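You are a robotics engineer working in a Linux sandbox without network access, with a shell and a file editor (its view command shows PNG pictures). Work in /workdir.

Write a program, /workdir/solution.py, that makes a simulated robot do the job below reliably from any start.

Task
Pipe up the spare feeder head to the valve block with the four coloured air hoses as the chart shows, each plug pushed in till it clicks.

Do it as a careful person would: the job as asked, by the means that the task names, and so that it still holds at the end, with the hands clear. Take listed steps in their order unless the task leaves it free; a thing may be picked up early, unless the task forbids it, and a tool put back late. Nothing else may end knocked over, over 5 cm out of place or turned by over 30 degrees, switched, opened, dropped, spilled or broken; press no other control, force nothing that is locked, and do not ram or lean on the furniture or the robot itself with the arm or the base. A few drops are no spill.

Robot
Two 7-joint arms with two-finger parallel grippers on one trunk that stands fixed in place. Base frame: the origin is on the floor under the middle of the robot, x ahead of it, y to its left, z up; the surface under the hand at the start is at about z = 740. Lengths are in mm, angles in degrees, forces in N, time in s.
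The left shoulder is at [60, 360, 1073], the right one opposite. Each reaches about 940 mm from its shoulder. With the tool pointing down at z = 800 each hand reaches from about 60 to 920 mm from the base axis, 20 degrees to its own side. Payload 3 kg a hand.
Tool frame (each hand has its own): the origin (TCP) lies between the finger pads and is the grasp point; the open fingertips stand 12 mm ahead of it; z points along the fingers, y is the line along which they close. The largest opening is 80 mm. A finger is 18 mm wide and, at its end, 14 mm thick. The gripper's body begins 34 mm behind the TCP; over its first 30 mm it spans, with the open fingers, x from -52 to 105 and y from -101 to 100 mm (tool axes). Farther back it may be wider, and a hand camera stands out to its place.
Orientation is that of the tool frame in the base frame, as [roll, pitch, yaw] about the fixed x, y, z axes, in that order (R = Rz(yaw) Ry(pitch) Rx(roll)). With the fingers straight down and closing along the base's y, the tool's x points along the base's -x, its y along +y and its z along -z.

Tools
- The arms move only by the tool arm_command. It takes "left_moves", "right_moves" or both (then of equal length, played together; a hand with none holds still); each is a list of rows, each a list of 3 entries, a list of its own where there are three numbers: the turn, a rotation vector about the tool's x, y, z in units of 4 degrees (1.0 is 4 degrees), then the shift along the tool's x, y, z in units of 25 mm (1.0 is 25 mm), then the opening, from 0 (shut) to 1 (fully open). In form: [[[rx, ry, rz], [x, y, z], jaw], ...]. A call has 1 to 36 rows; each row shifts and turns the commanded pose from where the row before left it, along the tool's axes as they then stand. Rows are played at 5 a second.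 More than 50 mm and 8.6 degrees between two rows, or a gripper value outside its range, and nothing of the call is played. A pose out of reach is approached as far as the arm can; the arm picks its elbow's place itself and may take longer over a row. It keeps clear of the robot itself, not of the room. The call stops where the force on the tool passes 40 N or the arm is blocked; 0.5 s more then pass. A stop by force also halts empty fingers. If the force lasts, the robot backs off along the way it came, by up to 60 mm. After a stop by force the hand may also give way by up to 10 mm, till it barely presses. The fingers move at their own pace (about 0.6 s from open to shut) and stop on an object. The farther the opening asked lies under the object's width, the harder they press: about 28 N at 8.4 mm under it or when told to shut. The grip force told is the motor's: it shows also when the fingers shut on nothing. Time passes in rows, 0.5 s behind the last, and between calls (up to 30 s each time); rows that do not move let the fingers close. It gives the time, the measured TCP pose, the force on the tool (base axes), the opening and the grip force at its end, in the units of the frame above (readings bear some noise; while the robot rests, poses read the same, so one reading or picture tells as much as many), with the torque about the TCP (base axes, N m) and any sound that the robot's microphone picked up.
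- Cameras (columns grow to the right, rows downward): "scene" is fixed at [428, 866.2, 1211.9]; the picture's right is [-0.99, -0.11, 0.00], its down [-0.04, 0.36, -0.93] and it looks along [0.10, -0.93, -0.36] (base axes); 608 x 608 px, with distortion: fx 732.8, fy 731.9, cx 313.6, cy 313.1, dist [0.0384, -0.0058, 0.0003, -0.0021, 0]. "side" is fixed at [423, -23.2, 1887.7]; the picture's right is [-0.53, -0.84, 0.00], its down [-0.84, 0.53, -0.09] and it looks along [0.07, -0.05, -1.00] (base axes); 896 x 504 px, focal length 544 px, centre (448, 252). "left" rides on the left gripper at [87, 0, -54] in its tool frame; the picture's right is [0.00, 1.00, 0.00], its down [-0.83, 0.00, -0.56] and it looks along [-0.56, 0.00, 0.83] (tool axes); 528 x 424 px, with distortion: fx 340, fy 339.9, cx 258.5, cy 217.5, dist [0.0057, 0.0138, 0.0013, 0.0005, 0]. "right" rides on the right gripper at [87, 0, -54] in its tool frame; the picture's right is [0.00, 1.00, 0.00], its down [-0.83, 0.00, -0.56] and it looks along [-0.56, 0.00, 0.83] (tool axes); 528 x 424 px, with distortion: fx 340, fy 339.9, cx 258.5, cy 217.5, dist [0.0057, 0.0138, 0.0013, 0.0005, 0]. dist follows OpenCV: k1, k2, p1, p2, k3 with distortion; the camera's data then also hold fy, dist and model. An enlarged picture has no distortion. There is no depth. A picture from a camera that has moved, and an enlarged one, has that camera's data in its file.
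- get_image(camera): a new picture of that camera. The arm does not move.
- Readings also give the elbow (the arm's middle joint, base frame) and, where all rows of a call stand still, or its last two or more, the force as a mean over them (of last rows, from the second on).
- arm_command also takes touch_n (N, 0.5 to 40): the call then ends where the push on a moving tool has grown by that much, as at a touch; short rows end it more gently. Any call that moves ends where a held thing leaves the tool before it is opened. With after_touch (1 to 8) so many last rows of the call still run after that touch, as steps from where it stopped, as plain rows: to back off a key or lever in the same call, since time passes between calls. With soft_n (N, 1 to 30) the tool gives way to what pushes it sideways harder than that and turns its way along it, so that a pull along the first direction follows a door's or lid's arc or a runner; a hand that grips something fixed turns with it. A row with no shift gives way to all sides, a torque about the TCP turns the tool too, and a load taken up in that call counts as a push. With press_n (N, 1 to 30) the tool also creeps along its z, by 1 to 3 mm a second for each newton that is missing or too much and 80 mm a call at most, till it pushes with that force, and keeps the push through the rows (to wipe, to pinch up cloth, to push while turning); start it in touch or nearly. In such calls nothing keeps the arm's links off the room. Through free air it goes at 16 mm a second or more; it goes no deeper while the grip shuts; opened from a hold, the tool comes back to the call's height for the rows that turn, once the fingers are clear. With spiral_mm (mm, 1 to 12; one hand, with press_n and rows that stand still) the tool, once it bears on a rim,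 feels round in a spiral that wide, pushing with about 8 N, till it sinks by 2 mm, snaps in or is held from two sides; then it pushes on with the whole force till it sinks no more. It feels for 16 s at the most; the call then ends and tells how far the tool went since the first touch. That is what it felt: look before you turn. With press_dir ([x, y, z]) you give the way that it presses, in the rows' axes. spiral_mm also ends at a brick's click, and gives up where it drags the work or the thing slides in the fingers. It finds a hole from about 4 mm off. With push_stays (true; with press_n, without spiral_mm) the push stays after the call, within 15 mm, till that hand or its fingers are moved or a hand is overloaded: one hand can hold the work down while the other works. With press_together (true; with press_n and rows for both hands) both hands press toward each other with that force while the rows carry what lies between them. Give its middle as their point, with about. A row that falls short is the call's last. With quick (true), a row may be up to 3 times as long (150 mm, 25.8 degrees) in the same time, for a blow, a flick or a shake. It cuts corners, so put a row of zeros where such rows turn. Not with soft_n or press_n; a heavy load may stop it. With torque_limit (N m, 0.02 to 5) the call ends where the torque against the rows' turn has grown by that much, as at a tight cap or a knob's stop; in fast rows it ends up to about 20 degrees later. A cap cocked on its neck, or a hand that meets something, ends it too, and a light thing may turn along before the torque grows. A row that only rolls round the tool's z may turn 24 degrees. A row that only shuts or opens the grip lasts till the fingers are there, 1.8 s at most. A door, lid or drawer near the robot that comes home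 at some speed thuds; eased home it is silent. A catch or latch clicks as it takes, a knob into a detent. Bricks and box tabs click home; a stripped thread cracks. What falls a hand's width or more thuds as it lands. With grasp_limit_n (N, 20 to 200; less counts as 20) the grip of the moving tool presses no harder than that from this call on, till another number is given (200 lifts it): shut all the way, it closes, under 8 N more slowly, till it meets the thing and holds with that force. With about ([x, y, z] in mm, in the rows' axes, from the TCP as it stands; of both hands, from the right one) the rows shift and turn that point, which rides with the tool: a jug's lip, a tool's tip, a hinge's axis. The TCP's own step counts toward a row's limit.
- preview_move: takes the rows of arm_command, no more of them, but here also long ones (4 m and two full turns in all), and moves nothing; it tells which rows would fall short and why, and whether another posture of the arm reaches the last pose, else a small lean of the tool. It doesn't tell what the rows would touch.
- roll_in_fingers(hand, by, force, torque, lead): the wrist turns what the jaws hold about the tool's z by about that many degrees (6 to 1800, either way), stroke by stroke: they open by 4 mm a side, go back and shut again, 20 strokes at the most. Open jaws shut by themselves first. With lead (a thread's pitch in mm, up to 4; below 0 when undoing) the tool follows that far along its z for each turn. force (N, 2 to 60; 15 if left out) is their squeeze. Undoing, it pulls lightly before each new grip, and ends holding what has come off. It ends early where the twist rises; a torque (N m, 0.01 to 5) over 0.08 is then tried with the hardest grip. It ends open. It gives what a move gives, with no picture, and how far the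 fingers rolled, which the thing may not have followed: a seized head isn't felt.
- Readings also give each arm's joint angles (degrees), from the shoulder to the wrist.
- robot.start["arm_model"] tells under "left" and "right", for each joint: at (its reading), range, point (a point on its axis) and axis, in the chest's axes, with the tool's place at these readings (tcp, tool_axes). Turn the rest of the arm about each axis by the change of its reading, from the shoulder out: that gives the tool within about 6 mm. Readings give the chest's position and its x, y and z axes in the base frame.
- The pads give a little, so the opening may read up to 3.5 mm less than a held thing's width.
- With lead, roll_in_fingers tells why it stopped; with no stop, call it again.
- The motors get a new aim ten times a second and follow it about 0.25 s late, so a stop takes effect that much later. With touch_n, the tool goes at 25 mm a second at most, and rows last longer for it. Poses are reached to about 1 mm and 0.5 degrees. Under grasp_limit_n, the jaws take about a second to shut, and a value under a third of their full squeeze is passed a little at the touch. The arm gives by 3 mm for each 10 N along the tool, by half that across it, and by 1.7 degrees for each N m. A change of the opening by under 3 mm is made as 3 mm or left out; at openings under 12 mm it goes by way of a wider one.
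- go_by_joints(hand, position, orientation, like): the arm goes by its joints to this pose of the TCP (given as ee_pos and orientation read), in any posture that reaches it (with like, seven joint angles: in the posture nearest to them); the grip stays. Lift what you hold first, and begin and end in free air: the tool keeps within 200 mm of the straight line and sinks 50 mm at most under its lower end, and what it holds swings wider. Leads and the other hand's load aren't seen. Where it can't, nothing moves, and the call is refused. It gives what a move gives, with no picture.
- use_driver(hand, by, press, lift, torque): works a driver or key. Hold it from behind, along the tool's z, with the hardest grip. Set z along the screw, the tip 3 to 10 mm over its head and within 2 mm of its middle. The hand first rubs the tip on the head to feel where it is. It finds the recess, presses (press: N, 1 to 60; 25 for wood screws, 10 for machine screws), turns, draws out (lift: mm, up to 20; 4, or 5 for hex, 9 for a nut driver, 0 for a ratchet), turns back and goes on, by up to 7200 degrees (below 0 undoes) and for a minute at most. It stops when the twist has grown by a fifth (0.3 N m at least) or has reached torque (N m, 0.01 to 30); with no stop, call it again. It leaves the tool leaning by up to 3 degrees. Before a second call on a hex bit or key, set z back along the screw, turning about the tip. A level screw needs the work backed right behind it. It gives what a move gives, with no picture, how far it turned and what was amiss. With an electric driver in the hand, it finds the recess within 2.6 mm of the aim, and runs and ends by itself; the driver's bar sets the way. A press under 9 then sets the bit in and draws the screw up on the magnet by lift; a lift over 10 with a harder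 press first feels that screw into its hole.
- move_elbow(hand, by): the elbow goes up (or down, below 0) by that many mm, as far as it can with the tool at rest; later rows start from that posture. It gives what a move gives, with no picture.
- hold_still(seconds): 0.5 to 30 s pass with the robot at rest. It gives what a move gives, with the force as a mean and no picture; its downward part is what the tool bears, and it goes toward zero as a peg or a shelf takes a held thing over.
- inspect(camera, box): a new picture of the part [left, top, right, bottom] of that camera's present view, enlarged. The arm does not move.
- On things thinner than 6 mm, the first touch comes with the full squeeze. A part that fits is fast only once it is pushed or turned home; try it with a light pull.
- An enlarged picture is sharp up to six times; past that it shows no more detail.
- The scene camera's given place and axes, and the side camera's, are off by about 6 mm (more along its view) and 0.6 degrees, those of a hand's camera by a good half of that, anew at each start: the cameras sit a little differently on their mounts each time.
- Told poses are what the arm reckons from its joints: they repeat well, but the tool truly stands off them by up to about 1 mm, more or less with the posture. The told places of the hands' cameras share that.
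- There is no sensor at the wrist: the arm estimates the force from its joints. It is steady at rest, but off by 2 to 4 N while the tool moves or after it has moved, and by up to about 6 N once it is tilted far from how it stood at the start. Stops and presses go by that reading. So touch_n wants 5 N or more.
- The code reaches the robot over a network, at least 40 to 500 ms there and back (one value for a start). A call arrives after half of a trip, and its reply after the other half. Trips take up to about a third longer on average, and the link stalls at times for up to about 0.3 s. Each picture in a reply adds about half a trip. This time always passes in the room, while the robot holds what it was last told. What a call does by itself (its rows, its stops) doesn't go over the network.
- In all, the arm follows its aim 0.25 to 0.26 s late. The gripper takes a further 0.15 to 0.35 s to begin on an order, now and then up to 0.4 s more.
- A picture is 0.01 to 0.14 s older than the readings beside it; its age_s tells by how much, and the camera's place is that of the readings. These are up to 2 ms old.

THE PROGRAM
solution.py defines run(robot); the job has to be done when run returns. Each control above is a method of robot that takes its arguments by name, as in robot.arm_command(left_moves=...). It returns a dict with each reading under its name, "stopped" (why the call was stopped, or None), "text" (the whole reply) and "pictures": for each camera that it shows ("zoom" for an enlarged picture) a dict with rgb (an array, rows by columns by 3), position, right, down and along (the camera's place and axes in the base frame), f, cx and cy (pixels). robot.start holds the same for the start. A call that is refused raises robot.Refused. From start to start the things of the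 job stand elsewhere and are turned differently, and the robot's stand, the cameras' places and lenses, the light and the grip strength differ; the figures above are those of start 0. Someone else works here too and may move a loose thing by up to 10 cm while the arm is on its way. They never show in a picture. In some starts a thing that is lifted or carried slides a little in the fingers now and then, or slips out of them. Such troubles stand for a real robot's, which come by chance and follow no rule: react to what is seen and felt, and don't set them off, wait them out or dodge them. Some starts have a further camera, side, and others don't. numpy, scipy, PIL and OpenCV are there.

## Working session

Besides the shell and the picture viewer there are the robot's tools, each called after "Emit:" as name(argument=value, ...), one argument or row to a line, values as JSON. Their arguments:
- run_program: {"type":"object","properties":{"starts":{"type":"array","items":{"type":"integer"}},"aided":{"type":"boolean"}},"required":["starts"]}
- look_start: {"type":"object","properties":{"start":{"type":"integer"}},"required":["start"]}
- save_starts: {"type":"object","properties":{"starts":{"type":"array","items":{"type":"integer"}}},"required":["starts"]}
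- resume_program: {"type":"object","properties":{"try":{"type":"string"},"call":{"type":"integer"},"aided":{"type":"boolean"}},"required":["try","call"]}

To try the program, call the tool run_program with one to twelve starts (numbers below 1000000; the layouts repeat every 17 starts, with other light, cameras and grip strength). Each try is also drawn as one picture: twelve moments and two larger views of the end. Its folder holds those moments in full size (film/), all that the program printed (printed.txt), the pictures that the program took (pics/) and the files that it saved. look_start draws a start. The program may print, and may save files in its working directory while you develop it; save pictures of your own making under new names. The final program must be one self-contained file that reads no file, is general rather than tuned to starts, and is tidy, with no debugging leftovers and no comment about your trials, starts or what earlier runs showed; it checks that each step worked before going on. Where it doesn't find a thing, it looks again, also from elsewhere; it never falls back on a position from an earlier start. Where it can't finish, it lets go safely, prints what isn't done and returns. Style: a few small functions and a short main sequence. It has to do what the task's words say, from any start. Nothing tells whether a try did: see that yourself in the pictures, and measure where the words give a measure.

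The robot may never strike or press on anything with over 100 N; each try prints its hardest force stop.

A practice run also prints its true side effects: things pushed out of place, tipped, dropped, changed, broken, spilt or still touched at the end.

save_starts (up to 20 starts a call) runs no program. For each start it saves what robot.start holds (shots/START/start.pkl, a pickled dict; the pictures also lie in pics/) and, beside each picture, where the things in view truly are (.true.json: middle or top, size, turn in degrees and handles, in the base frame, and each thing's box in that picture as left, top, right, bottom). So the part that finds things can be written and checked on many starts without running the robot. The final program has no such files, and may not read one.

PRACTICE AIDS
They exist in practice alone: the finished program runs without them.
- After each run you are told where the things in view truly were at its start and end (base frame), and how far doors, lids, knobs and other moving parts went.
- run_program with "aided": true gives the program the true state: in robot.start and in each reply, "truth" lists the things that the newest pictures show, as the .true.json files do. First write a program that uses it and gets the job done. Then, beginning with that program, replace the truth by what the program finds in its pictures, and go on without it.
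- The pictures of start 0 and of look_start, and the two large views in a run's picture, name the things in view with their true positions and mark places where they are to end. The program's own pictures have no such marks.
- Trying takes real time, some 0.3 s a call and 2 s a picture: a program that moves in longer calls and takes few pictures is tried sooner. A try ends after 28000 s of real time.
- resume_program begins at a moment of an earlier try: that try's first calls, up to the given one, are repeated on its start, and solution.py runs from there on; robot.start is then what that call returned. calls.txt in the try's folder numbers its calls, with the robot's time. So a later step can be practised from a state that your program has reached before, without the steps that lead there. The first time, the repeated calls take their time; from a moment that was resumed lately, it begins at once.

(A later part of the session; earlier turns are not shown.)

```bash
cd /workdir && cat src/a_head.py src/b_view.py src/c_blocks.py src/d_arm.py src/e_find.py src/f_chart.py
```

```text
"""Pipe the spare feeder head to the valve block with the four air hoses, as the chart shows.

Lengths are in mm, angles in degrees, forces in N; places are in the robot's base frame.
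"""
import collections
import contextlib
import itertools

import cv2
import numpy as np
from scipy import ndimage
from scipy.optimize import least_squares
from scipy.sparse import csgraph
from scipy.spatial.distance import cdist
from scipy.spatial.transform import Rotation

HANDS, BLOCK_NAMES = ("left", "right"), ("valve block", "feeder head")
UP, FINGERS_DOWN = np.array([0.0, 0.0, 1.0]), np.diag([-1.0, 1.0, -1.0])
HUES = {"red": 2.0, "yellow": 47.0, "green": 137.0, "blue": 221.0}
LEAST_SATURATION = {"red": 0.36, "yellow": 0.44, "green": 0.27, "blue": 0.36}

BENCH_Z, BENCH_DEPTH, BENCH_HALF = 740.0, 295, 560
SOCKET_Z, SOCKET_PITCH, RING_RADIUS = 790.0, 46.0, 9.2
BLOCKS_HALF, BESIDE_BLOCKS = 262, 40    # the blocks' half width with their feet; free depth beside them
SLEEVE_RADIUS, SLEEVE_HALF, FERRULE_RADIUS, PIN_LENGTH = 7.5, 12.1, 5.5, 15.0
HOSE_LENGTH, WIDE_OPEN, AJAR = 460.0, 80.0, 25.0
GRIP_LEAN, GRIP_BACK, GRIP_UP, CARRY_Z, LOOK_Z = 20.0, 7.0, 8.5, 825.0, 815.0
ROUNDS, FAILURES_IN_A_ROW = 50, 12


def heading(yaw, pitch=0.0):
    yaw, pitch = np.radians([yaw, pitch])
    return np.array([np.cos(yaw) * np.cos(pitch), np.sin(yaw) * np.cos(pitch), np.sin(pitch)])


def yaw_of(vector):
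    return np.degrees(np.arctan2(vector[1], vector[0]))


def wrap(angle):
    return (angle + 180.0) % 360.0 - 180.0


def unit(vector):
    return vector / np.linalg.norm(vector, axis=-1, keepdims=True)



# ---------------------------------------------------------------- pictures

class View:
    """A picture with its camera's geometry."""

    def __init__(self, picture, gains=1.0):
        self.rgb = picture["rgb"].astype(np.float32) / np.float32(gains)
        self.size = np.array(self.rgb.shape[1::-1])
        self.matrix = np.array([[picture["f"], 0, picture["cx"]],
                                [0, picture.get("fy", picture["f"]), picture["cy"]], [0, 0, 1.0]])
        self.dist = np.array(picture.get("dist", np.zeros(5)), float)
        self.told = np.array(picture["position"], float), np.array([picture[k] for k in ("right", "down", "along")])
        self.origin, self.axes = self.told

    def mounted(self, error):
        """Allow for the camera's error on its mount: a shift and a turn in its own axes."""
        origin, axes = self.told
        self.origin = origin + error[:3] @ axes
        self.axes = Rotation.from_rotvec(error[3:], degrees=True).as_matrix() @ axes
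        return self

    def rays(self, pixels):
        flat = cv2.undistortPoints(np.array(pixels, float).reshape(-1, 1, 2), self.matrix, self.dist)[:, 0]
        return unit(np.c_[flat, np.ones(len(flat))] @ self.axes)

    def on_plane(self, pixels, point, normal=UP):
        rays = self.rays(pixels)
        return self.origin + rays * ((point - self.origin) @ normal / (rays @ normal))[:, None]

    def project(self, points):
        local = (np.asarray(points, float) - self.origin) @ self.axes.T
        flat = np.clip(local[..., :2] / np.maximum(local[..., 2:], 1e-3), -2, 2)
        x, y = flat[..., 0], flat[..., 1]
        k1, k2, p1, p2, _ = self.dist
        r2 = x * x + y * y
        radial = 1 + k1 * r2 + k2 * r2 * r2
        bent = np.stack([x * radial + 2 * p1 * x * y + p2 * (r2 + 2 * x * x),
                         y * radial + 2 * p2 * x * y + p1 * (r2 + 2 * y * y)], -1)
        return bent * np.diag(self.matrix)[:2] + self.matrix[:2, 2]

    def scale(self, point):
        """Pixels to a millimetre at a point."""
        return self.matrix[0, 0] / ((point - self.origin) @ self.axes[2])

    def sample(self, image, points):
        """The image's values where a grid of points appears in it; zero outside."""
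        pixels = self.project(points).astype(np.float32)
        return cv2.remap(image.astype(np.float32), pixels[..., 0], pixels[..., 1], cv2.INTER_LINEAR)

    def warmth(self):
        return np.log((self.rgb[..., 0] + 8) / (self.rgb[..., 2] + 8))

    def tint(self, colour):
        """How strongly each pixel leans towards a colour; zero for greys."""
        weights = np.cos(np.radians(HUES[colour] - np.r_[0, 120, 240]))
        return np.log(cv2.GaussianBlur(self.rgb, (0, 0), 1.0) + 15) @ weights

    def colour_mask(self, colour):
        hue, saturation, value = cv2.split(cv2.cvtColor(cv2.blur(self.rgb, (2, 2)) / 255, cv2.COLOR_RGB2HSV))
        return (np.abs(wrap(hue - HUES[colour])) < 16) & (saturation > LEAST_SATURATION[colour]) & (value > 0.08)


def colour_cast(picture):
    """The camera's gains for red, green and blue, from the grey things that fill most of a picture."""
    rgb = picture["rgb"].reshape(-1, 3) + 1.0
    ratio = rgb / rgb.mean(1, keepdims=True)
    grey = (np.abs(ratio - np.median(ratio, 0)).max(1) < 0.08) & (rgb.mean(1) > 40)
    return np.median(ratio[grey], 0)


# ---------------------------------------------------------------- the two blocks

class Block:
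    """A box with four sockets in its front face, numbered from the left; yaw is the way into them."""

    def __init__(self, middle, yaw):
        self.middle, self.yaw = np.array(middle, float), float(yaw)
        self.inward, self.leftward = heading(yaw), heading(yaw + 90)

    def socket(self, index):
        return self.middle + (1.5 - index) * SOCKET_PITCH * self.leftward

    def local(self, points):
        """How far points lie inward and leftward of the middle."""
        return (points - self.middle) @ np.array([self.inward, self.leftward]).T

    def at(self, inward, leftward, z):
        return (self.middle + np.multiply.outer(inward, self.inward) + np.multiply.outer(leftward, self.leftward)
                + (z - self.middle[2]) * UP)


def ring_spots(view):
    """Places, at the sockets' height, of small brass blobs with a dark middle."""
    warmth = view.warmth()
    scale = view.matrix[0, 0] / 340
    fine = ndimage.gaussian_filter(warmth, 0.7 * scale)
    blobs = ndimage.gaussian_filter(warmth, 2.5 * scale) - ndimage.gaussian_filter(warmth, 9 * scale)
    labels, _ = ndimage.label(ndimage.binary_fill_holes(blobs > 0.07))
    spots = []
    for label, box in enumerate(ndimage.find_objects(labels), 1):
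        rows, cols = np.nonzero(labels[box] == label)
        rows, cols = rows + box[0].start, cols + box[1].start
        place = view.on_plane([cols.mean(), rows.mean()], SOCKET_Z * UP)[0]
        radius = RING_RADIUS * view.matrix[0, 0] / np.linalg.norm(place - view.origin)
        hollow = fine[round(rows.mean()), round(cols.mean())] < 0.85 * np.percentile(fine[rows, cols], 85)
        if hollow and 0.3 < len(rows) / (np.pi * radius ** 2) < 2.2:
            spots.append(place)
    return spots


def socket_rows(view):
    """The blocks of which a picture shows all four sockets, each with how blue its face is."""
    spots = np.array(ring_spots(view))
    found = []
    for a, b in itertools.permutations(spots, 2):
        block = Block((a + b) / 2, yaw_of(a - b) - 90)
        sockets = np.array([block.socket(i) for i in range(4)])
        misses = np.linalg.norm(sockets[:, None] - spots, axis=2).min(1)
        if abs(block.yaw) < 70 and misses.max() < 5:
            face = view.sample(view.warmth(), ((sockets[1:] + sockets[:-1]) / 2)[None])
            found.append((block, -float(np.median(face))))
    return found


def ring_pixel(view, block, index, reach=12.0):
    """Where the picture shows the middle of a socket's ring near its expected place, or None."""
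    step, half = 0.25, RING_RADIUS + 3
    offsets = np.arange(-half - reach, half + reach + step / 2, step)
    grid = block.socket(index) + offsets[None, :, None] * block.leftward + offsets[:, None, None] * UP
    patch = view.sample(view.warmth(), grid)
    radius = np.hypot(*np.meshgrid(*[np.arange(-half, half + step / 2, step)] * 2))
    ring = ndimage.gaussian_filter(((radius > 5.3) & (radius < RING_RADIUS)).astype(np.float32), 3)
    _, score, _, (col, row) = cv2.minMaxLoc(cv2.matchTemplate(patch, ring, cv2.TM_CCOEFF_NORMED))
    if score < 0.65:
        return None
    return view.project(grid[row + len(ring) // 2, col + len(ring) // 2])


def rings_in(view, blocks):
    """The sockets of these blocks that a picture shows: the block's number, the socket's number and its pixel."""
    rows = [row for row, _ in socket_rows(view)]
    for (which, block), index in itertools.product(enumerate(blocks), range(4)):
        as_seen = next((row for row in rows if np.linalg.norm(row.middle - block.middle) < 35), block)
        pixel = ring_pixel(view, as_seen, index)
        if pixel is not None:
            yield which, index, pixel


# ---------------------------------------------------------------- the arms

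class Trouble(Exception):
    """A step did not work out."""


class Pose:
    """A place of the TCP; the fingers point down and lean towards the heading yaw, with the camera behind them."""

    def __init__(self, place, yaw, lean, roll=0.0):
        self.place, self.yaw, self.lean = np.array(place, float), float(yaw), float(lean)
        self.angles = np.array([yaw, lean, roll], float)
        self.axes = Rotation.from_euler("xyz", [roll, -lean, yaw], degrees=True).as_matrix() @ FINGERS_DOWN

    def shifted(self, by):
        return Pose(self.place + by, self.yaw, self.lean)

    def at_height(self, z):
        return self.shifted((z - self.place[2]) * UP)

    def steps_to(self, goal, step, turn=7.0):
        way, swing = goal.place - self.place, goal.angles - self.angles
        count = int(np.ceil(max(np.linalg.norm(way) / step, (np.hypot(*swing[:2]) + abs(swing[2])) / turn, 1)))
        return [Pose(self.place + k * way, *(self.angles + k * swing)) for k in np.arange(1, count + 1) / count]


class Arm:
    """One arm with its gripper and camera; aim is the pose that it was last told."""

    def __init__(self, robot, hand):
        self.robot, self.hand, self.side = robot, hand, 1 if hand == "left" else -1
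        self.gains, self.mount = colour_cast(robot.start["pictures"][hand]), np.zeros(6)
        self.shoulder = np.array(robot.start["arm_model"][hand]["point"][0]) + robot.start["chest position"]
        self.aim, self.gap = Pose(np.zeros(3), 0, 0), WIDE_OPEN
        self.last_grip, self.balked, self.snagged = None, False, False
        self.note(robot.start)
        self.aim, self.easy_joints = self.pose, self.joints

    def note(self, reply):
        axes = Rotation.from_euler("xyz", reply[self.hand + "_orientation"], degrees=True).as_matrix()
        roll, pitch, yaw = Rotation.from_matrix(axes @ FINGERS_DOWN).as_euler("xyz", degrees=True)
        self.pose = Pose(reply[self.hand + "_ee_pos"], self.aim.yaw + wrap(yaw - self.aim.yaw), -pitch, roll)
        self.force = np.array(reply.get(self.hand + "_mean force", reply[self.hand + "_contact_force"]), float)
        self.opening, self.stopped = reply[self.hand + "_opening"], reply["stopped"]
        self.joints = reply[self.hand + "_joint angles"]
        self.clicked = any(line.startswith("heard") and "snap" in line for line in reply["text"].splitlines())

    def path(self, goals, step, turn=7.0):
        poses = [self.aim]
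        for goal in goals:
            poses += poses[-1].steps_to(goal, step, turn)
        return poses

    def rows(self, poses):
        return [[(Rotation.from_matrix(a.axes.T @ b.axes).as_rotvec(degrees=True) / 4).tolist(),
                 ((b.place - a.place) @ a.axes / 25).tolist(), self.gap / WIDE_OPEN] for a, b in zip(poses, poses[1:])]

    def move(self, *goals, step=40.0, rest=0, **options):
        """Go through the goals, then stand still for some rows; False if the move was stopped."""
        poses = self.path(goals, step)
        poses += poses[-1:] * rest
        for first in range(0, len(poses) - 1, 36):
            part = poses[first:first + 37]
            try:
                self.note(self.robot.arm_command(**{self.hand + "_moves": self.rows(part)}, **options))
            except self.robot.Refused as refusal:
                raise Trouble(f"a move of the {self.hand} hand was refused") from refusal
            self.aim = self.pose if self.stopped else part[-1]
            if self.stopped:
                return False
        return True

    def go(self, *goals, **options):
        """Move through free air; wait for an arm that lags, and make up for one that has ended beside its aim."""
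        self.move(*goals, **options)
        for wait in (True, False):
            if not self.stopped and np.linalg.norm(self.pose.place - goals[-1].place) > 3:
                self.aim = self.aim if wait else self.pose
                self.move(goals[-1], step=10, rest=5)
        if self.stopped or np.linalg.norm(self.pose.place - goals[-1].place) > 4:
            self.aim, self.balked, self.snagged = self.pose, True, "force" in (self.stopped or "")
            raise Trouble(f"the {self.hand} hand did not arrive ({self.stopped or 'out of reach'})")

    def rise(self, goal):
        """Go to a pose high over the bench; a wound-up wrist or elbow is brought back as it stood at the start."""
        self.snagged = False
        try:
            self.go(goal, rest=2)
            if abs(self.joints[2]) < 45:
                return
        except Trouble:
            if self.snagged:
                raise
            high = self.aim.at_height(max(self.aim.place[2], 980))
            self.move(Pose(high.place, high.yaw, high.lean + 20), step=15)
        if self.pose.place[2] > 900:
            orientation = Rotation.from_matrix(goal.axes).as_euler("xyz", degrees=True)
            with contextlib.suppress(self.robot.Refused):
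                self.note(self.robot.go_by_joints(hand=self.hand, position=goal.place.tolist(),
                                                  orientation=orientation.tolist(), like=list(self.easy_joints)))
        self.aim = self.pose
        self.go(goal, rest=2)

    def set_gap(self, gap):
        self.gap = gap
        if not self.move(rest=2):
            self.move(rest=2)

    def reaches(self, *goals):
        poses = self.path(goals, 400.0, 45.0)
        try:
            return "fall short" not in self.robot.preview_move(**{self.hand + "_moves": self.rows(poses)})["text"]
        except self.robot.Refused:
            return False

    def ease(self, pose):
        """A rough measure of how far a pose keeps the arm from a straight wrist, the wrist's stop and full stretch."""
        out = (pose.place - self.shoulder)[:2]
        distance, turn = np.linalg.norm(out), wrap(pose.yaw - yaw_of(out))
        bend = (distance - 330) / 9.5 - 1.4 * pose.lean * np.cos(np.radians(turn))
        return min(bend, (130 - self.side * turn) / 2, 820 - distance)

    def look(self):
        return View(self.robot.get_image(camera=self.hand)["pictures"][self.hand], self.gains).mounted(self.mount)

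    def look_from(self, pose):
        """A picture from a pose, or from as near to it as the arm gets; None if the pose is out of its reach."""
        if not self.reaches(pose):
            return None
        with contextlib.suppress(Trouble):
            self.go(pose, rest=2)
        return self.look()

    def look_closely(self, view, point, width):
        """An enlarged picture, about width mm wide, of the place where the present view shows a point."""
        half = width / 2 * view.scale(point) * view.size / view.size[0]
        half = np.minimum(half, view.size / 2)
        middle = np.clip(view.project(point), half, view.size - half)
        box = np.r_[middle - half, middle + half].round().astype(int).tolist()
        return View(self.robot.inspect(camera=self.hand, box=box)["pictures"]["zoom"], self.gains).mounted(self.mount)


# ---------------------------------------------------------------- finding the blocks

def find_blocks(arms):
    """Look over the bench until two blocks have been seen side by side: the valve block and the bluer feeder head."""
    found = []
    for x, y, yaw in ((450, 190, -10), (400, 230, 15), (400, 190, -35), (520, 190, -10), (480, 190, -30)):
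        for arm in arms:
            view = arm.look_from(Pose([x, arm.side * y, 1010], arm.side * yaw, 12))
            found += socket_rows(view) if view else []
        for (valve, grey), (feeder, blue) in itertools.permutations(found, 2):
            inward, leftward = abs(valve.local(feeder.middle))
            if blue > grey + 0.07 and inward < 40 and 4 * SOCKET_PITCH < leftward < 7 * SOCKET_PITCH:
                return valve, feeder
    raise Trouble("the valve block and the feeder head were not both found")


def bench_frame(blocks):
    """A frame midway between the blocks' faces, at the bench's top."""
    middle = (blocks[0].middle + blocks[1].middle) / 2
    return Block([middle[0], middle[1], BENCH_Z], (blocks[0].yaw + blocks[1].yaw) / 2)


def overview(arm, bench, inward=-110, outward=220):
    """A pose with free air all round, from which an arm's camera sees its half of the bench."""
    return Pose(bench.at(inward, arm.side * outward, 1110), bench.yaw, -25)


def park(arm, bench):
    """Take a raised hand out of the other one's way, keeping well inside the bench's ends."""
    pose = Pose(bench.at(-200, arm.side * 410, 1250), bench.yaw, -10)
    if np.linalg.norm(arm.aim.place - pose.place) > 10:
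        with contextlib.suppress(Trouble):
            arm.go(pose, rest=2)


def measure_blocks(arms, blocks):
    """Look at the sockets from several sides; fit the blocks' places and the cameras' mounts to these views."""
    bench, sightings = bench_frame(blocks), []
    for arm in arms:
        park(arm, bench)
    for number, arm in enumerate(arms):
        near, far = sorted(blocks, key=lambda block: -arm.side * bench.local(block.middle)[1])
        for block, swing, lean, back, z in ((near, 35, 5, 70, 930), (near, -35, 25, 110, 885), (near, 0, 20, 60, 885),
                                            (far, 0, 20, 90, 885), (bench, 0, -10, 50, 1000)):
            yaw = block.yaw + arm.side * swing
            place = block.middle - back * heading(yaw) - 30 * abs(swing) / 35 * block.inward
            view = arm.look_from(Pose(place, yaw, lean).at_height(z))
            sightings += [(number, view, *ring) for ring in rings_in(view, blocks)] if view else []
        arm.rise(overview(arm, bench))
        park(arm, bench)
    return fit_blocks(arms, blocks, sightings)


def fit_blocks(arms, blocks, sightings):
    def unpack(x):
        return [Block(x[i:i + 3], x[i + 3]) for i in (0, 4)], x[8:].reshape(2, 6)

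    def misses(x):
        fitted, mounts = unpack(x)
        out = [mounts / [4, 4, 4, 0.4, 0.4, 0.4] * 0.5, (x[[2, 6]] - SOCKET_Z) * 0.5]
        for number, view, which, index, pixel in sightings:
            view.mounted(mounts[number])
            out.append(np.cross(fitted[which].socket(index) - view.origin, view.rays(pixel)[0]) / 2)
        return np.concatenate([np.ravel(part) for part in out])

    seen = [(number, which) for number, _, which, _, _ in sightings]
    if any(sum(pair[axis] == value for pair in seen) < 8 for axis in (0, 1) for value in (0, 1)):
        raise Trouble("too few sockets were seen")
    start = np.r_[blocks[0].middle, blocks[0].yaw, blocks[1].middle, blocks[1].yaw, np.zeros(12)]
    fit = least_squares(misses, start, loss="soft_l1", f_scale=0.5)
    fitted, mounts = unpack(fit.x)
    for arm, mount in zip(arms, mounts):
        arm.mount = mount
    return fitted


# ---------------------------------------------------------------- the chart

def chart_dots(view):
    """The colours of the chart's row of eight dots, from the left, or None."""
    spots = []
    for colour in HUES:
        depth = ndimage.distance_transform_edt(view.colour_mask(colour))
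        labels, count = ndimage.label(depth > 2.9)
        spots += [(colour, np.array(spot)) for spot in ndimage.center_of_mass(depth, labels, range(1, count + 1))]
    for (_, a), (_, b) in itertools.combinations(spots, 2):
        along = unit(b - a)
        row = [(-spot[1], colour) for colour, spot in spots if abs((spot - a) @ [along[1], -along[0]]) < 3]
        colours = [colour for _, colour in sorted(row)]
        if abs(along[1]) > 0.8 and sorted(colours[:4]) == sorted(colours[4:]) == sorted(HUES):
            return colours
    return None


def read_chart(arms, bench):
    """For each colour, the numbers of its sockets on the valve block and on the feeder head."""
    for (leftward, lean), arm in itertools.product(((0, 42), (90, 35), (-110, 35)), arms):
        view = arm.look_from(Pose(bench.at(-170, leftward, 1030), bench.yaw, lean))
        colours = view and chart_dots(view)
        arm.rise(rest_pose(arm, bench))
        if colours:
            return {colour: (colours[:4].index(colour), colours[4:].index(colour)) for colour in HUES}
    raise Trouble("the chart could not be read")
```

```bash
cd /workdir && cat src/g_plugs.py src/h_survey.py src/i_plan.py
```

```text
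# ---------------------------------------------------------------- plugs and hoses

class Plug:
    """A plug, by the middle of its coloured sleeve and the way that its pin points."""

    def __init__(self, colour, middle, yaw, pitch=0.0):
        self.colour, self.middle, self.yaw, self.pitch = colour, np.array(middle, float), float(yaw), float(pitch)
        self.axis, self.side = heading(yaw, pitch), heading(yaw + 90)
        self.top = np.cross(self.axis, self.side)

    def varied(self, along=0.0, aside=0.0, up=0.0, yaw=0.0, pitch=0.0):
        middle = self.middle + along * self.axis + aside * self.side + up * self.top
        return Plug(self.colour, middle, self.yaw + yaw, self.pitch + pitch)

    def local(self, points):
        return (points - self.middle) @ np.array([self.axis, self.side, self.top]).T

    def grip(self):
        """The hand's pose for holding the plug."""
        return Pose(self.varied(-GRIP_BACK, up=GRIP_UP).middle, self.yaw, GRIP_LEAN + self.pitch)

    def rim(self, along, radius):
        """Points on the upper part of a circle round the plug's axis."""
        arc = np.array([heading(angle)[:2] for angle in range(-48, 49, 8)]) @ np.array([self.top, self.side])
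        return self.middle + along * self.axis + radius * arc

    def edges(self):
        """Points on the edges of the sleeve's colour as seen from behind and above: front rim, ferrule, sides."""
        line = self.middle + np.multiply.outer(np.linspace(-0.8, 0.8, 6), SLEEVE_HALF * self.axis)
        return np.r_[self.rim(SLEEVE_HALF, SLEEVE_RADIUS), self.rim(-SLEEVE_HALF, FERRULE_RADIUS),
                     line + SLEEVE_RADIUS * self.side, line - SLEEVE_RADIUS * self.side]


def edge_distance(view, colour):
    """For each pixel, how far it lies outside the patches of a colour; below zero inside."""
    mask = cv2.medianBlur(view.colour_mask(colour).astype(np.uint8), 5)
    outside, inside = (cv2.distanceTransform(part, cv2.DIST_L2, cv2.DIST_MASK_PRECISE) for part in (1 - mask, mask))
    return ndimage.gaussian_filter(np.minimum(outside, 200) - inside, 1.5, output=float)


def fit_plug(guess, views, spread):
    """The plug near a guess that best suits some close views, and its misfit in mm."""
    distances = [edge_distance(view, guess.colour) for view in views]

    def misses(by):
        plug = guess.varied(*by)
        off_edges = [ndimage.map_coordinates(distance, view.project(plug.edges()).T[::-1], order=1, mode="nearest")
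                     / view.scale(plug.middle) for view, distance in zip(views, distances)]
        return np.concatenate(off_edges + [by / spread / 2])

    starts = [[along, 0, up, 0, pitch] for along in (0, 7, -7) for up, pitch in ((0, 0), (5, -15))]
    fit = min((least_squares(misses, start, loss="soft_l1", f_scale=0.3) for start in starts), key=lambda fit: fit.cost)
    return guess.varied(*fit.x), np.percentile(np.abs(fit.fun[:-5]), 80)


def fit_held_plug(guess, view):
    """The plug between the fingers, from the rims at both ends of its sleeve; None if it does not show there."""
    tint = view.tint(guess.colour)

    def contrast(along, radius, towards_colour, lifts):
        coloured, grey = (view.sample(tint, guess.rim(along, radius + step) + lifts[:, None, None] * guess.top)
                          for step in (towards_colour, -towards_colour))
        return coloured - grey

    lifts, rises = np.arange(-8, 6, 0.1), np.arange(-2.6, 5, 0.1)
    rear = contrast(-SLEEVE_HALF, FERRULE_RADIUS, 0.4, lifts).mean(1)
    lift = lifts[rear.argmax()] + 0.3
    front = contrast(SLEEVE_HALF, SLEEVE_RADIUS, -0.3, lift + rises)
    rise = rises[np.mean(np.sign(front) * np.sqrt(abs(front)), axis=1).argmax()]
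    LOG('   held', np.array([lift, np.degrees(rise / 24.2)]), round(rear.max(), 2))
    return guess.varied(up=lift + rise / 2, pitch=np.degrees(rise / (2 * SLEEVE_HALF))) if rear.max() > 0.08 else None


def gap_at_socket(home, view):
    """How far a plug stands proud of its socket, from where its ferrule meets its sleeve; None if none is in it."""
    gaps_tried, steps = np.arange(-3, PIN_LENGTH, 0.2), np.arange(-7, 16, 0.25)
    joint = home.varied(-SLEEVE_HALF, up=FERRULE_RADIUS).middle
    coloured = view.sample(view.colour_mask(home.colour), joint + (steps - gaps_tried[:, None])[..., None] * home.axis)
    match = coloured[:, steps > 0].mean(1) - coloured[:, steps < 0].mean(1)
    LOG('   socket', home.colour, round(gaps_tried[match.argmax()], 1), round(match.max(), 2))
    return gaps_tried[match.argmax()] if match.max() > 0.6 else None

# ---------------------------------------------------------------- the state of the bench

def longest_line(points, at_edge):
    """The longest line through scattered points, 1 mm a step.

    It leaps gaps, by choice straight ahead or where the hose leaves the bench's edge and comes back.
    """
    ways = points[:, None] - points
    lengths = np.linalg.norm(ways, axis=2)
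    near = ways * (lengths < 16)[..., None]
    grain = np.einsum("ija,ijb->iab", near, near)
    with_grain = np.einsum("ija,iab,ijb->ij", ways, grain, ways)
    swerve = 1 - with_grain / (lengths ** 2 * np.einsum("iaa->i", grain)[:, None] + 1e-6)
    cost = lengths * np.where(np.outer(at_edge, at_edge), 0.1, 1 + 3 * (swerve + swerve.T))
    tree = lengths * (csgraph.minimum_spanning_tree(cost).toarray() > 0)
    first = csgraph.dijkstra(tree, False, 0).argmax()
    reach, before = csgraph.dijkstra(tree, False, first, return_predecessors=True)
    chain = [reach.argmax()]
    while chain[-1] != first:
        chain.append(before[chain[-1]])
    line = points[chain]
    for blur in (4.0, 0.5):
        run = np.r_[0, np.cumsum(np.linalg.norm(np.diff(line, axis=0), axis=1))]
        line = np.array([np.interp(np.arange(0, run[-1]), run, values) for values in line.T]).T
        line = ndimage.gaussian_filter1d(line, blur, axis=0, mode="nearest")
    return line


class Map:
    """Where each colour shows on the bench before and beside the blocks, in cells of 1 mm."""

    def __init__(self, views, bench):
        inward, leftward = np.mgrid[-BENCH_DEPTH:BESIDE_BLOCKS, -BENCH_HALF:BENCH_HALF]
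        self.bench, self.places, self.seen, self.masks = bench, bench.at(inward, leftward, BENCH_Z + 5), {}, {}
        self.origins = np.array([view.origin for view in views])
        for colour in HUES:
            self.seen[colour] = [view.sample(view.colour_mask(colour), self.places) > 0.5 for view in views]
            mask = np.where(leftward > 0, *self.seen[colour]) & ((inward < 0) | (abs(leftward) > BLOCKS_HALF))
            labels, _ = ndimage.label(mask)
            self.masks[colour] = mask & (np.bincount(labels.ravel())[labels] > 25)

    def cells(self, *colours):
        return np.concatenate([np.zeros((0, 3))] + [self.places[self.masks[colour]] for colour in colours])

    def arches(self, *colours):
        """Where piped hoses truly are: they sag from the sockets' height, and so show beside their place."""
        cells = self.cells(*colours)
        inward, leftward = self.bench.local(cells).T
        rays = self.origins[(leftward < 0.5).astype(int)] - cells
        return cells + rays * (np.interp(inward, [-205, -45], [0, SOCKET_Z - BENCH_Z - 5]) / rays[:, 2])[:, None]

    def line(self, colour):
        """The middle line of a hose from end to end, anticlockwise; None if too little of it shows."""
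        rows, cols = np.nonzero(self.masks[colour])
        if len(rows) < 400:
            return None
        squares = np.unique(np.c_[rows, cols] // 5, axis=0, return_inverse=True)[1].ravel()
        cells = self.cells(colour)
        near = cdist(cells[np.unique(squares, return_index=True)[1]], cells) < 7
        points = np.unique(near @ cells / near.sum(1)[:, None], axis=0)
        line = longest_line(points, self.bench.local(points)[:, 0] < 8 - BENCH_DEPTH)
        if len(line) < 60:
            return None
        return line if np.cross(line - line[0], np.gradient(line, axis=0))[:, 2].sum() > 0 else line[::-1]

    def plug(self, colour, line):
        """The plug that lies in plain view at the start of a hose's line, or None."""
        depth = ndimage.distance_transform_edt(self.seen[colour][int(self.bench.local(line[0])[1] < 0)])
        labels, _ = ndimage.label(depth > 4)
        for label in np.unique(labels[depth > 5.9]):
            core = self.places[labels == label]
            middle, (_, spread, axes) = core.mean(0), np.linalg.svd(core - core.mean(0), full_matrices=False)
            way = axes[0] * np.sign(axes[0] @ (middle - line[49]))
            if 70 < len(core) < 400 and spread[0] > 1.3 * spread[1] and np.linalg.norm(middle - line[0]) < 20:
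                return Plug(colour, [middle[0], middle[1], BENCH_Z + SLEEVE_RADIUS], yaw_of(way))
        return None


class End:
    """One end of a hose. home is its plug as it sits when clicked in; plug and line are as last surveyed."""

    def __init__(self, colour, block, index, block_name, bench):
        self.colour, self.block, self.name = colour, block, f"the {colour} plug at the {block_name}"
        self.home = Plug(colour, block.socket(index) - SLEEVE_HALF * block.inward, block.yaw)
        self.leftward = bench.local(self.home.middle)[1]
        self.side = int(np.sign(self.leftward))
        self.mate = self.plug = self.line = None
        self.offered = self.clicked = self.in_socket = self.done = self.dangles = False
        self.tries = self.misses = self.pushes = 0
        self.laid_at = np.zeros((0, 3))

    def check_socket(self, view):
        """The plug is home if it is seen to sit flush and was heard to click, or else withstood three more pushes."""
        gap = gap_at_socket(self.home, view) if self.offered else None
        self.in_socket = gap is not None
        self.done = self.in_socket and (gap < 2.2 if self.clicked else self.pushes >= 3 and gap < 1.4)
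        self.plug = self.home.varied(-gap) if self.in_socket else None

    def trace(self, bench_map):
        """Find this end on the bench: the end away from a mate in its socket, else the one on its own side."""
        self.line = bench_map.line(self.colour)
        if self.line is None or self.in_socket:
            return
        if self.mate.in_socket:
            flip = np.linalg.norm(self.line[[0, -1]] - self.mate.home.middle, axis=1).argmax()
        else:
            flip = self.side < 0
        self.line = self.line[::-1] if flip else self.line
        self.plug = bench_map.plug(self.colour, self.line)
        self.dangles = not self.plug and bench_map.bench.local(self.line[0])[0] < 12 - BENCH_DEPTH


class Site:
    """The arms, the blocks and the eight hose ends."""

    def __init__(self, arms, blocks, chart):
        self.arms, self.bench, self.map, self.ends = arms, bench_frame(blocks), None, []
        for colour, indices in chart.items():
            first, second = (End(colour, *socket, self.bench) for socket in zip(blocks, indices, BLOCK_NAMES))
            first.mate, second.mate = second, first
            self.ends += [first, second]

    def left_to_do(self):
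        return [end for end in self.ends if not end.done]

    def survey(self, failures):
        """Look down with both hands, from elsewhere after failures: which plugs are home, and where are the others?"""
        inward, outward = ((-110, 220), (-150, 260), (-90, 200))[failures // 2 % 3]
        for arm in sorted(self.arms, key=lambda arm: arm.side * self.bench.local(arm.pose.place)[1]):
            arm.gap = WIDE_OPEN
            arm.rise(Pose(self.bench.at(inward, arm.side * outward, 1110), self.bench.yaw, -25))
        views = [arm.look() for arm in self.arms]
        for arm, view in zip(self.arms, views):
            ends = [end for end in self.ends if end.side == arm.side]
            close = arm.look_closely(view, ends[0].block.middle - 20 * self.bench.inward, 200)
            for end in ends:
                end.check_socket(close)
            arm.gap = AJAR
        self.map = Map(views, self.bench)
        for end in self.ends:
            end.trace(self.map)

    def arm_for(self, *poses):
        """The arm that best suits these poses and reaches them all, with the other one out of its way; or None."""
        best, second = sorted(self.arms, key=lambda arm: (arm.balked, -min(map(arm.ease, poses))))
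        for arm, other in ((best, second), (second, best)):
            rest = rest_pose(other, self.bench)
            if np.linalg.norm(other.aim.place - rest.place) > 10:
                other.rise(rest)
            if arm.reaches(*poses):
                return arm
        return None

# ---------------------------------------------------------------- room for the hand

def corners(xs, ys, zs):
    return np.array(list(itertools.product(xs, ys, zs)), float)


HAND_HULL = np.r_[corners((-10, 10), (-28, 28), (12,)), corners((-10, 10), (-40, 40), (-20,)),
                  corners((-30, 0, 30), np.linspace(-102, 102, 15), (-34, -110)),
                  corners((-52,), (-16, 16), (-43, -110)), corners((91, 106), (-15, 15), (-44, -60))]


def gaps(points, others):
    """For each point, the level distance to the nearest of the others."""
    return cdist(np.atleast_2d(points)[:, :2], others[:, :2]).min(1, initial=1000.0)


def under_fingers(pose, cells, reach=12):
    """How far from the middle between the fingers those cells lie that are under or between them."""
    along, aside = np.abs((cells - pose.place) @ np.array([heading(pose.yaw), heading(pose.yaw + 90)]).T).T
    return aside[(along < reach) & (aside < AJAR / 2 + 16)]


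def hand_fits(site, pose):
    """Whether the hand can come down to a pose clear of the blocks, the chart and the plugs in their sockets."""
    hull = pose.place + HAND_HULL @ pose.axes.T
    inward, leftward = site.bench.local(hull).T
    plugs = [end.home.varied(-back).middle for end in site.ends if end.in_socket for back in (0, 15, 30)]
    return (np.all(inward < np.where(abs(leftward) < BLOCKS_HALF, -6, BESIDE_BLOCKS))
            and gaps(hull[hull[:, 2] < SOCKET_Z + 20], np.reshape(plugs, (-1, 3))).min() > 18)


def grip_fits(site, pose):
    """Whether the hand fits at a pose and no piped hose can get between its open fingers."""
    return hand_fits(site, pose) and len(under_fingers(pose, site.map.arches(*piped(site)), 16)) < 10


def fingers_fit(site, colour, pose):
    """Whether the fingers would come down on the bare bench, with nothing but this hose between them."""
    own = under_fingers(pose, site.map.cells(colour))
    others = under_fingers(pose, site.map.cells(*set(HUES) - piped(site) - {colour}))
    return len(own) > 60 and np.sum(own > 12) + len(others) < 10


def covered(site, end, colours):
    """The places along an end's hose, in mm from its tip, where hoses of these colours lie over it."""
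    return np.nonzero(gaps(end.line, site.map.cells(*colours)) < 0.9)[0]


def piped(site):
    return {end.colour for end in site.ends if end.in_socket and end.mate.in_socket}


def pinned(site, end):
    """Up to how far from its tip an end's half of the hose lies under piped hoses; 0 if it does not."""
    places = covered(site, end, piped(site) - {end.colour})
    return places[places < len(end.line) / 2].max(initial=0)


def under_span(site, end, points):
    """Whether points lie where an end's hose hangs once both its plugs are in."""
    inward, leftward = site.bench.local(points).T
    middle, half = (end.leftward + end.mate.leftward) / 2, abs(end.leftward - end.mate.leftward) / 2
    depth = 0.88 * np.sqrt(HOSE_LENGTH ** 2 / 4 - half ** 2)
    return np.linalg.norm([(leftward - middle) / (half + 30), inward / depth], 3, axis=0) < 1


def free_places(site, end, spans):
    """Places on the bench for a loose plug: near, new to it, clear of other things and of the spans of these ends."""
    bench, line = site.bench, end.line
    inward, leftward, _ = corners(range(-230, -100, 10), bench.local(line[12])[1] + np.arange(-200, 201, 10), (0,)).T
    places = bench.at(inward, leftward, BENCH_Z)
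    ways, others = places - line[12], site.map.cells(*set(HUES) - {end.colour})[::5]
    room = np.min([gaps(places - back * bench.inward, np.r_[others, line[-60:]]) for back in (-15, 10, 35, 60)], 0)
    trail = np.min([gaps(line[run] + ways * (1 - run / len(line)), others) for run in range(0, len(line), 15)], 0)
    cost = np.linalg.norm(ways, axis=1) + 20 * np.maximum(42 - room, 0) + 100 * (trail < 15)
    cost += 600 * (cdist(places, end.laid_at) < 45).sum(1) + 500 * end.mate.in_socket * (inward < -190)
    cost += 1000 * (np.linalg.norm(ways, axis=1) < 25)
    cost += 1000 * (np.linalg.norm(places - line[-1], axis=1) > 270)
    cost += 1000 * (end.side * leftward < end.side * bench.local(line[-12])[1] + 45)
    cost += 1000 * (abs(leftward) > BENCH_HALF - 90)
    for span in spans:
        cost += 1000 * under_span(site, span, places + 25 * bench.inward)
    return places[np.argsort(cost)]


def in_the_way(site, end):
    """Loose ends of other hoses that lie over this hose, or where it is going to hang."""
    found = []
    for other in site.ends:
        if other.colour != end.colour and not other.in_socket and other.line is not None:
            crossings = end.line[covered(site, end, [other.colour])]
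            if under_span(site, end, other.line[12]) or gaps(other.line[:len(other.line) // 2], crossings).min() < 5:
                found.append(other)
    return found
```

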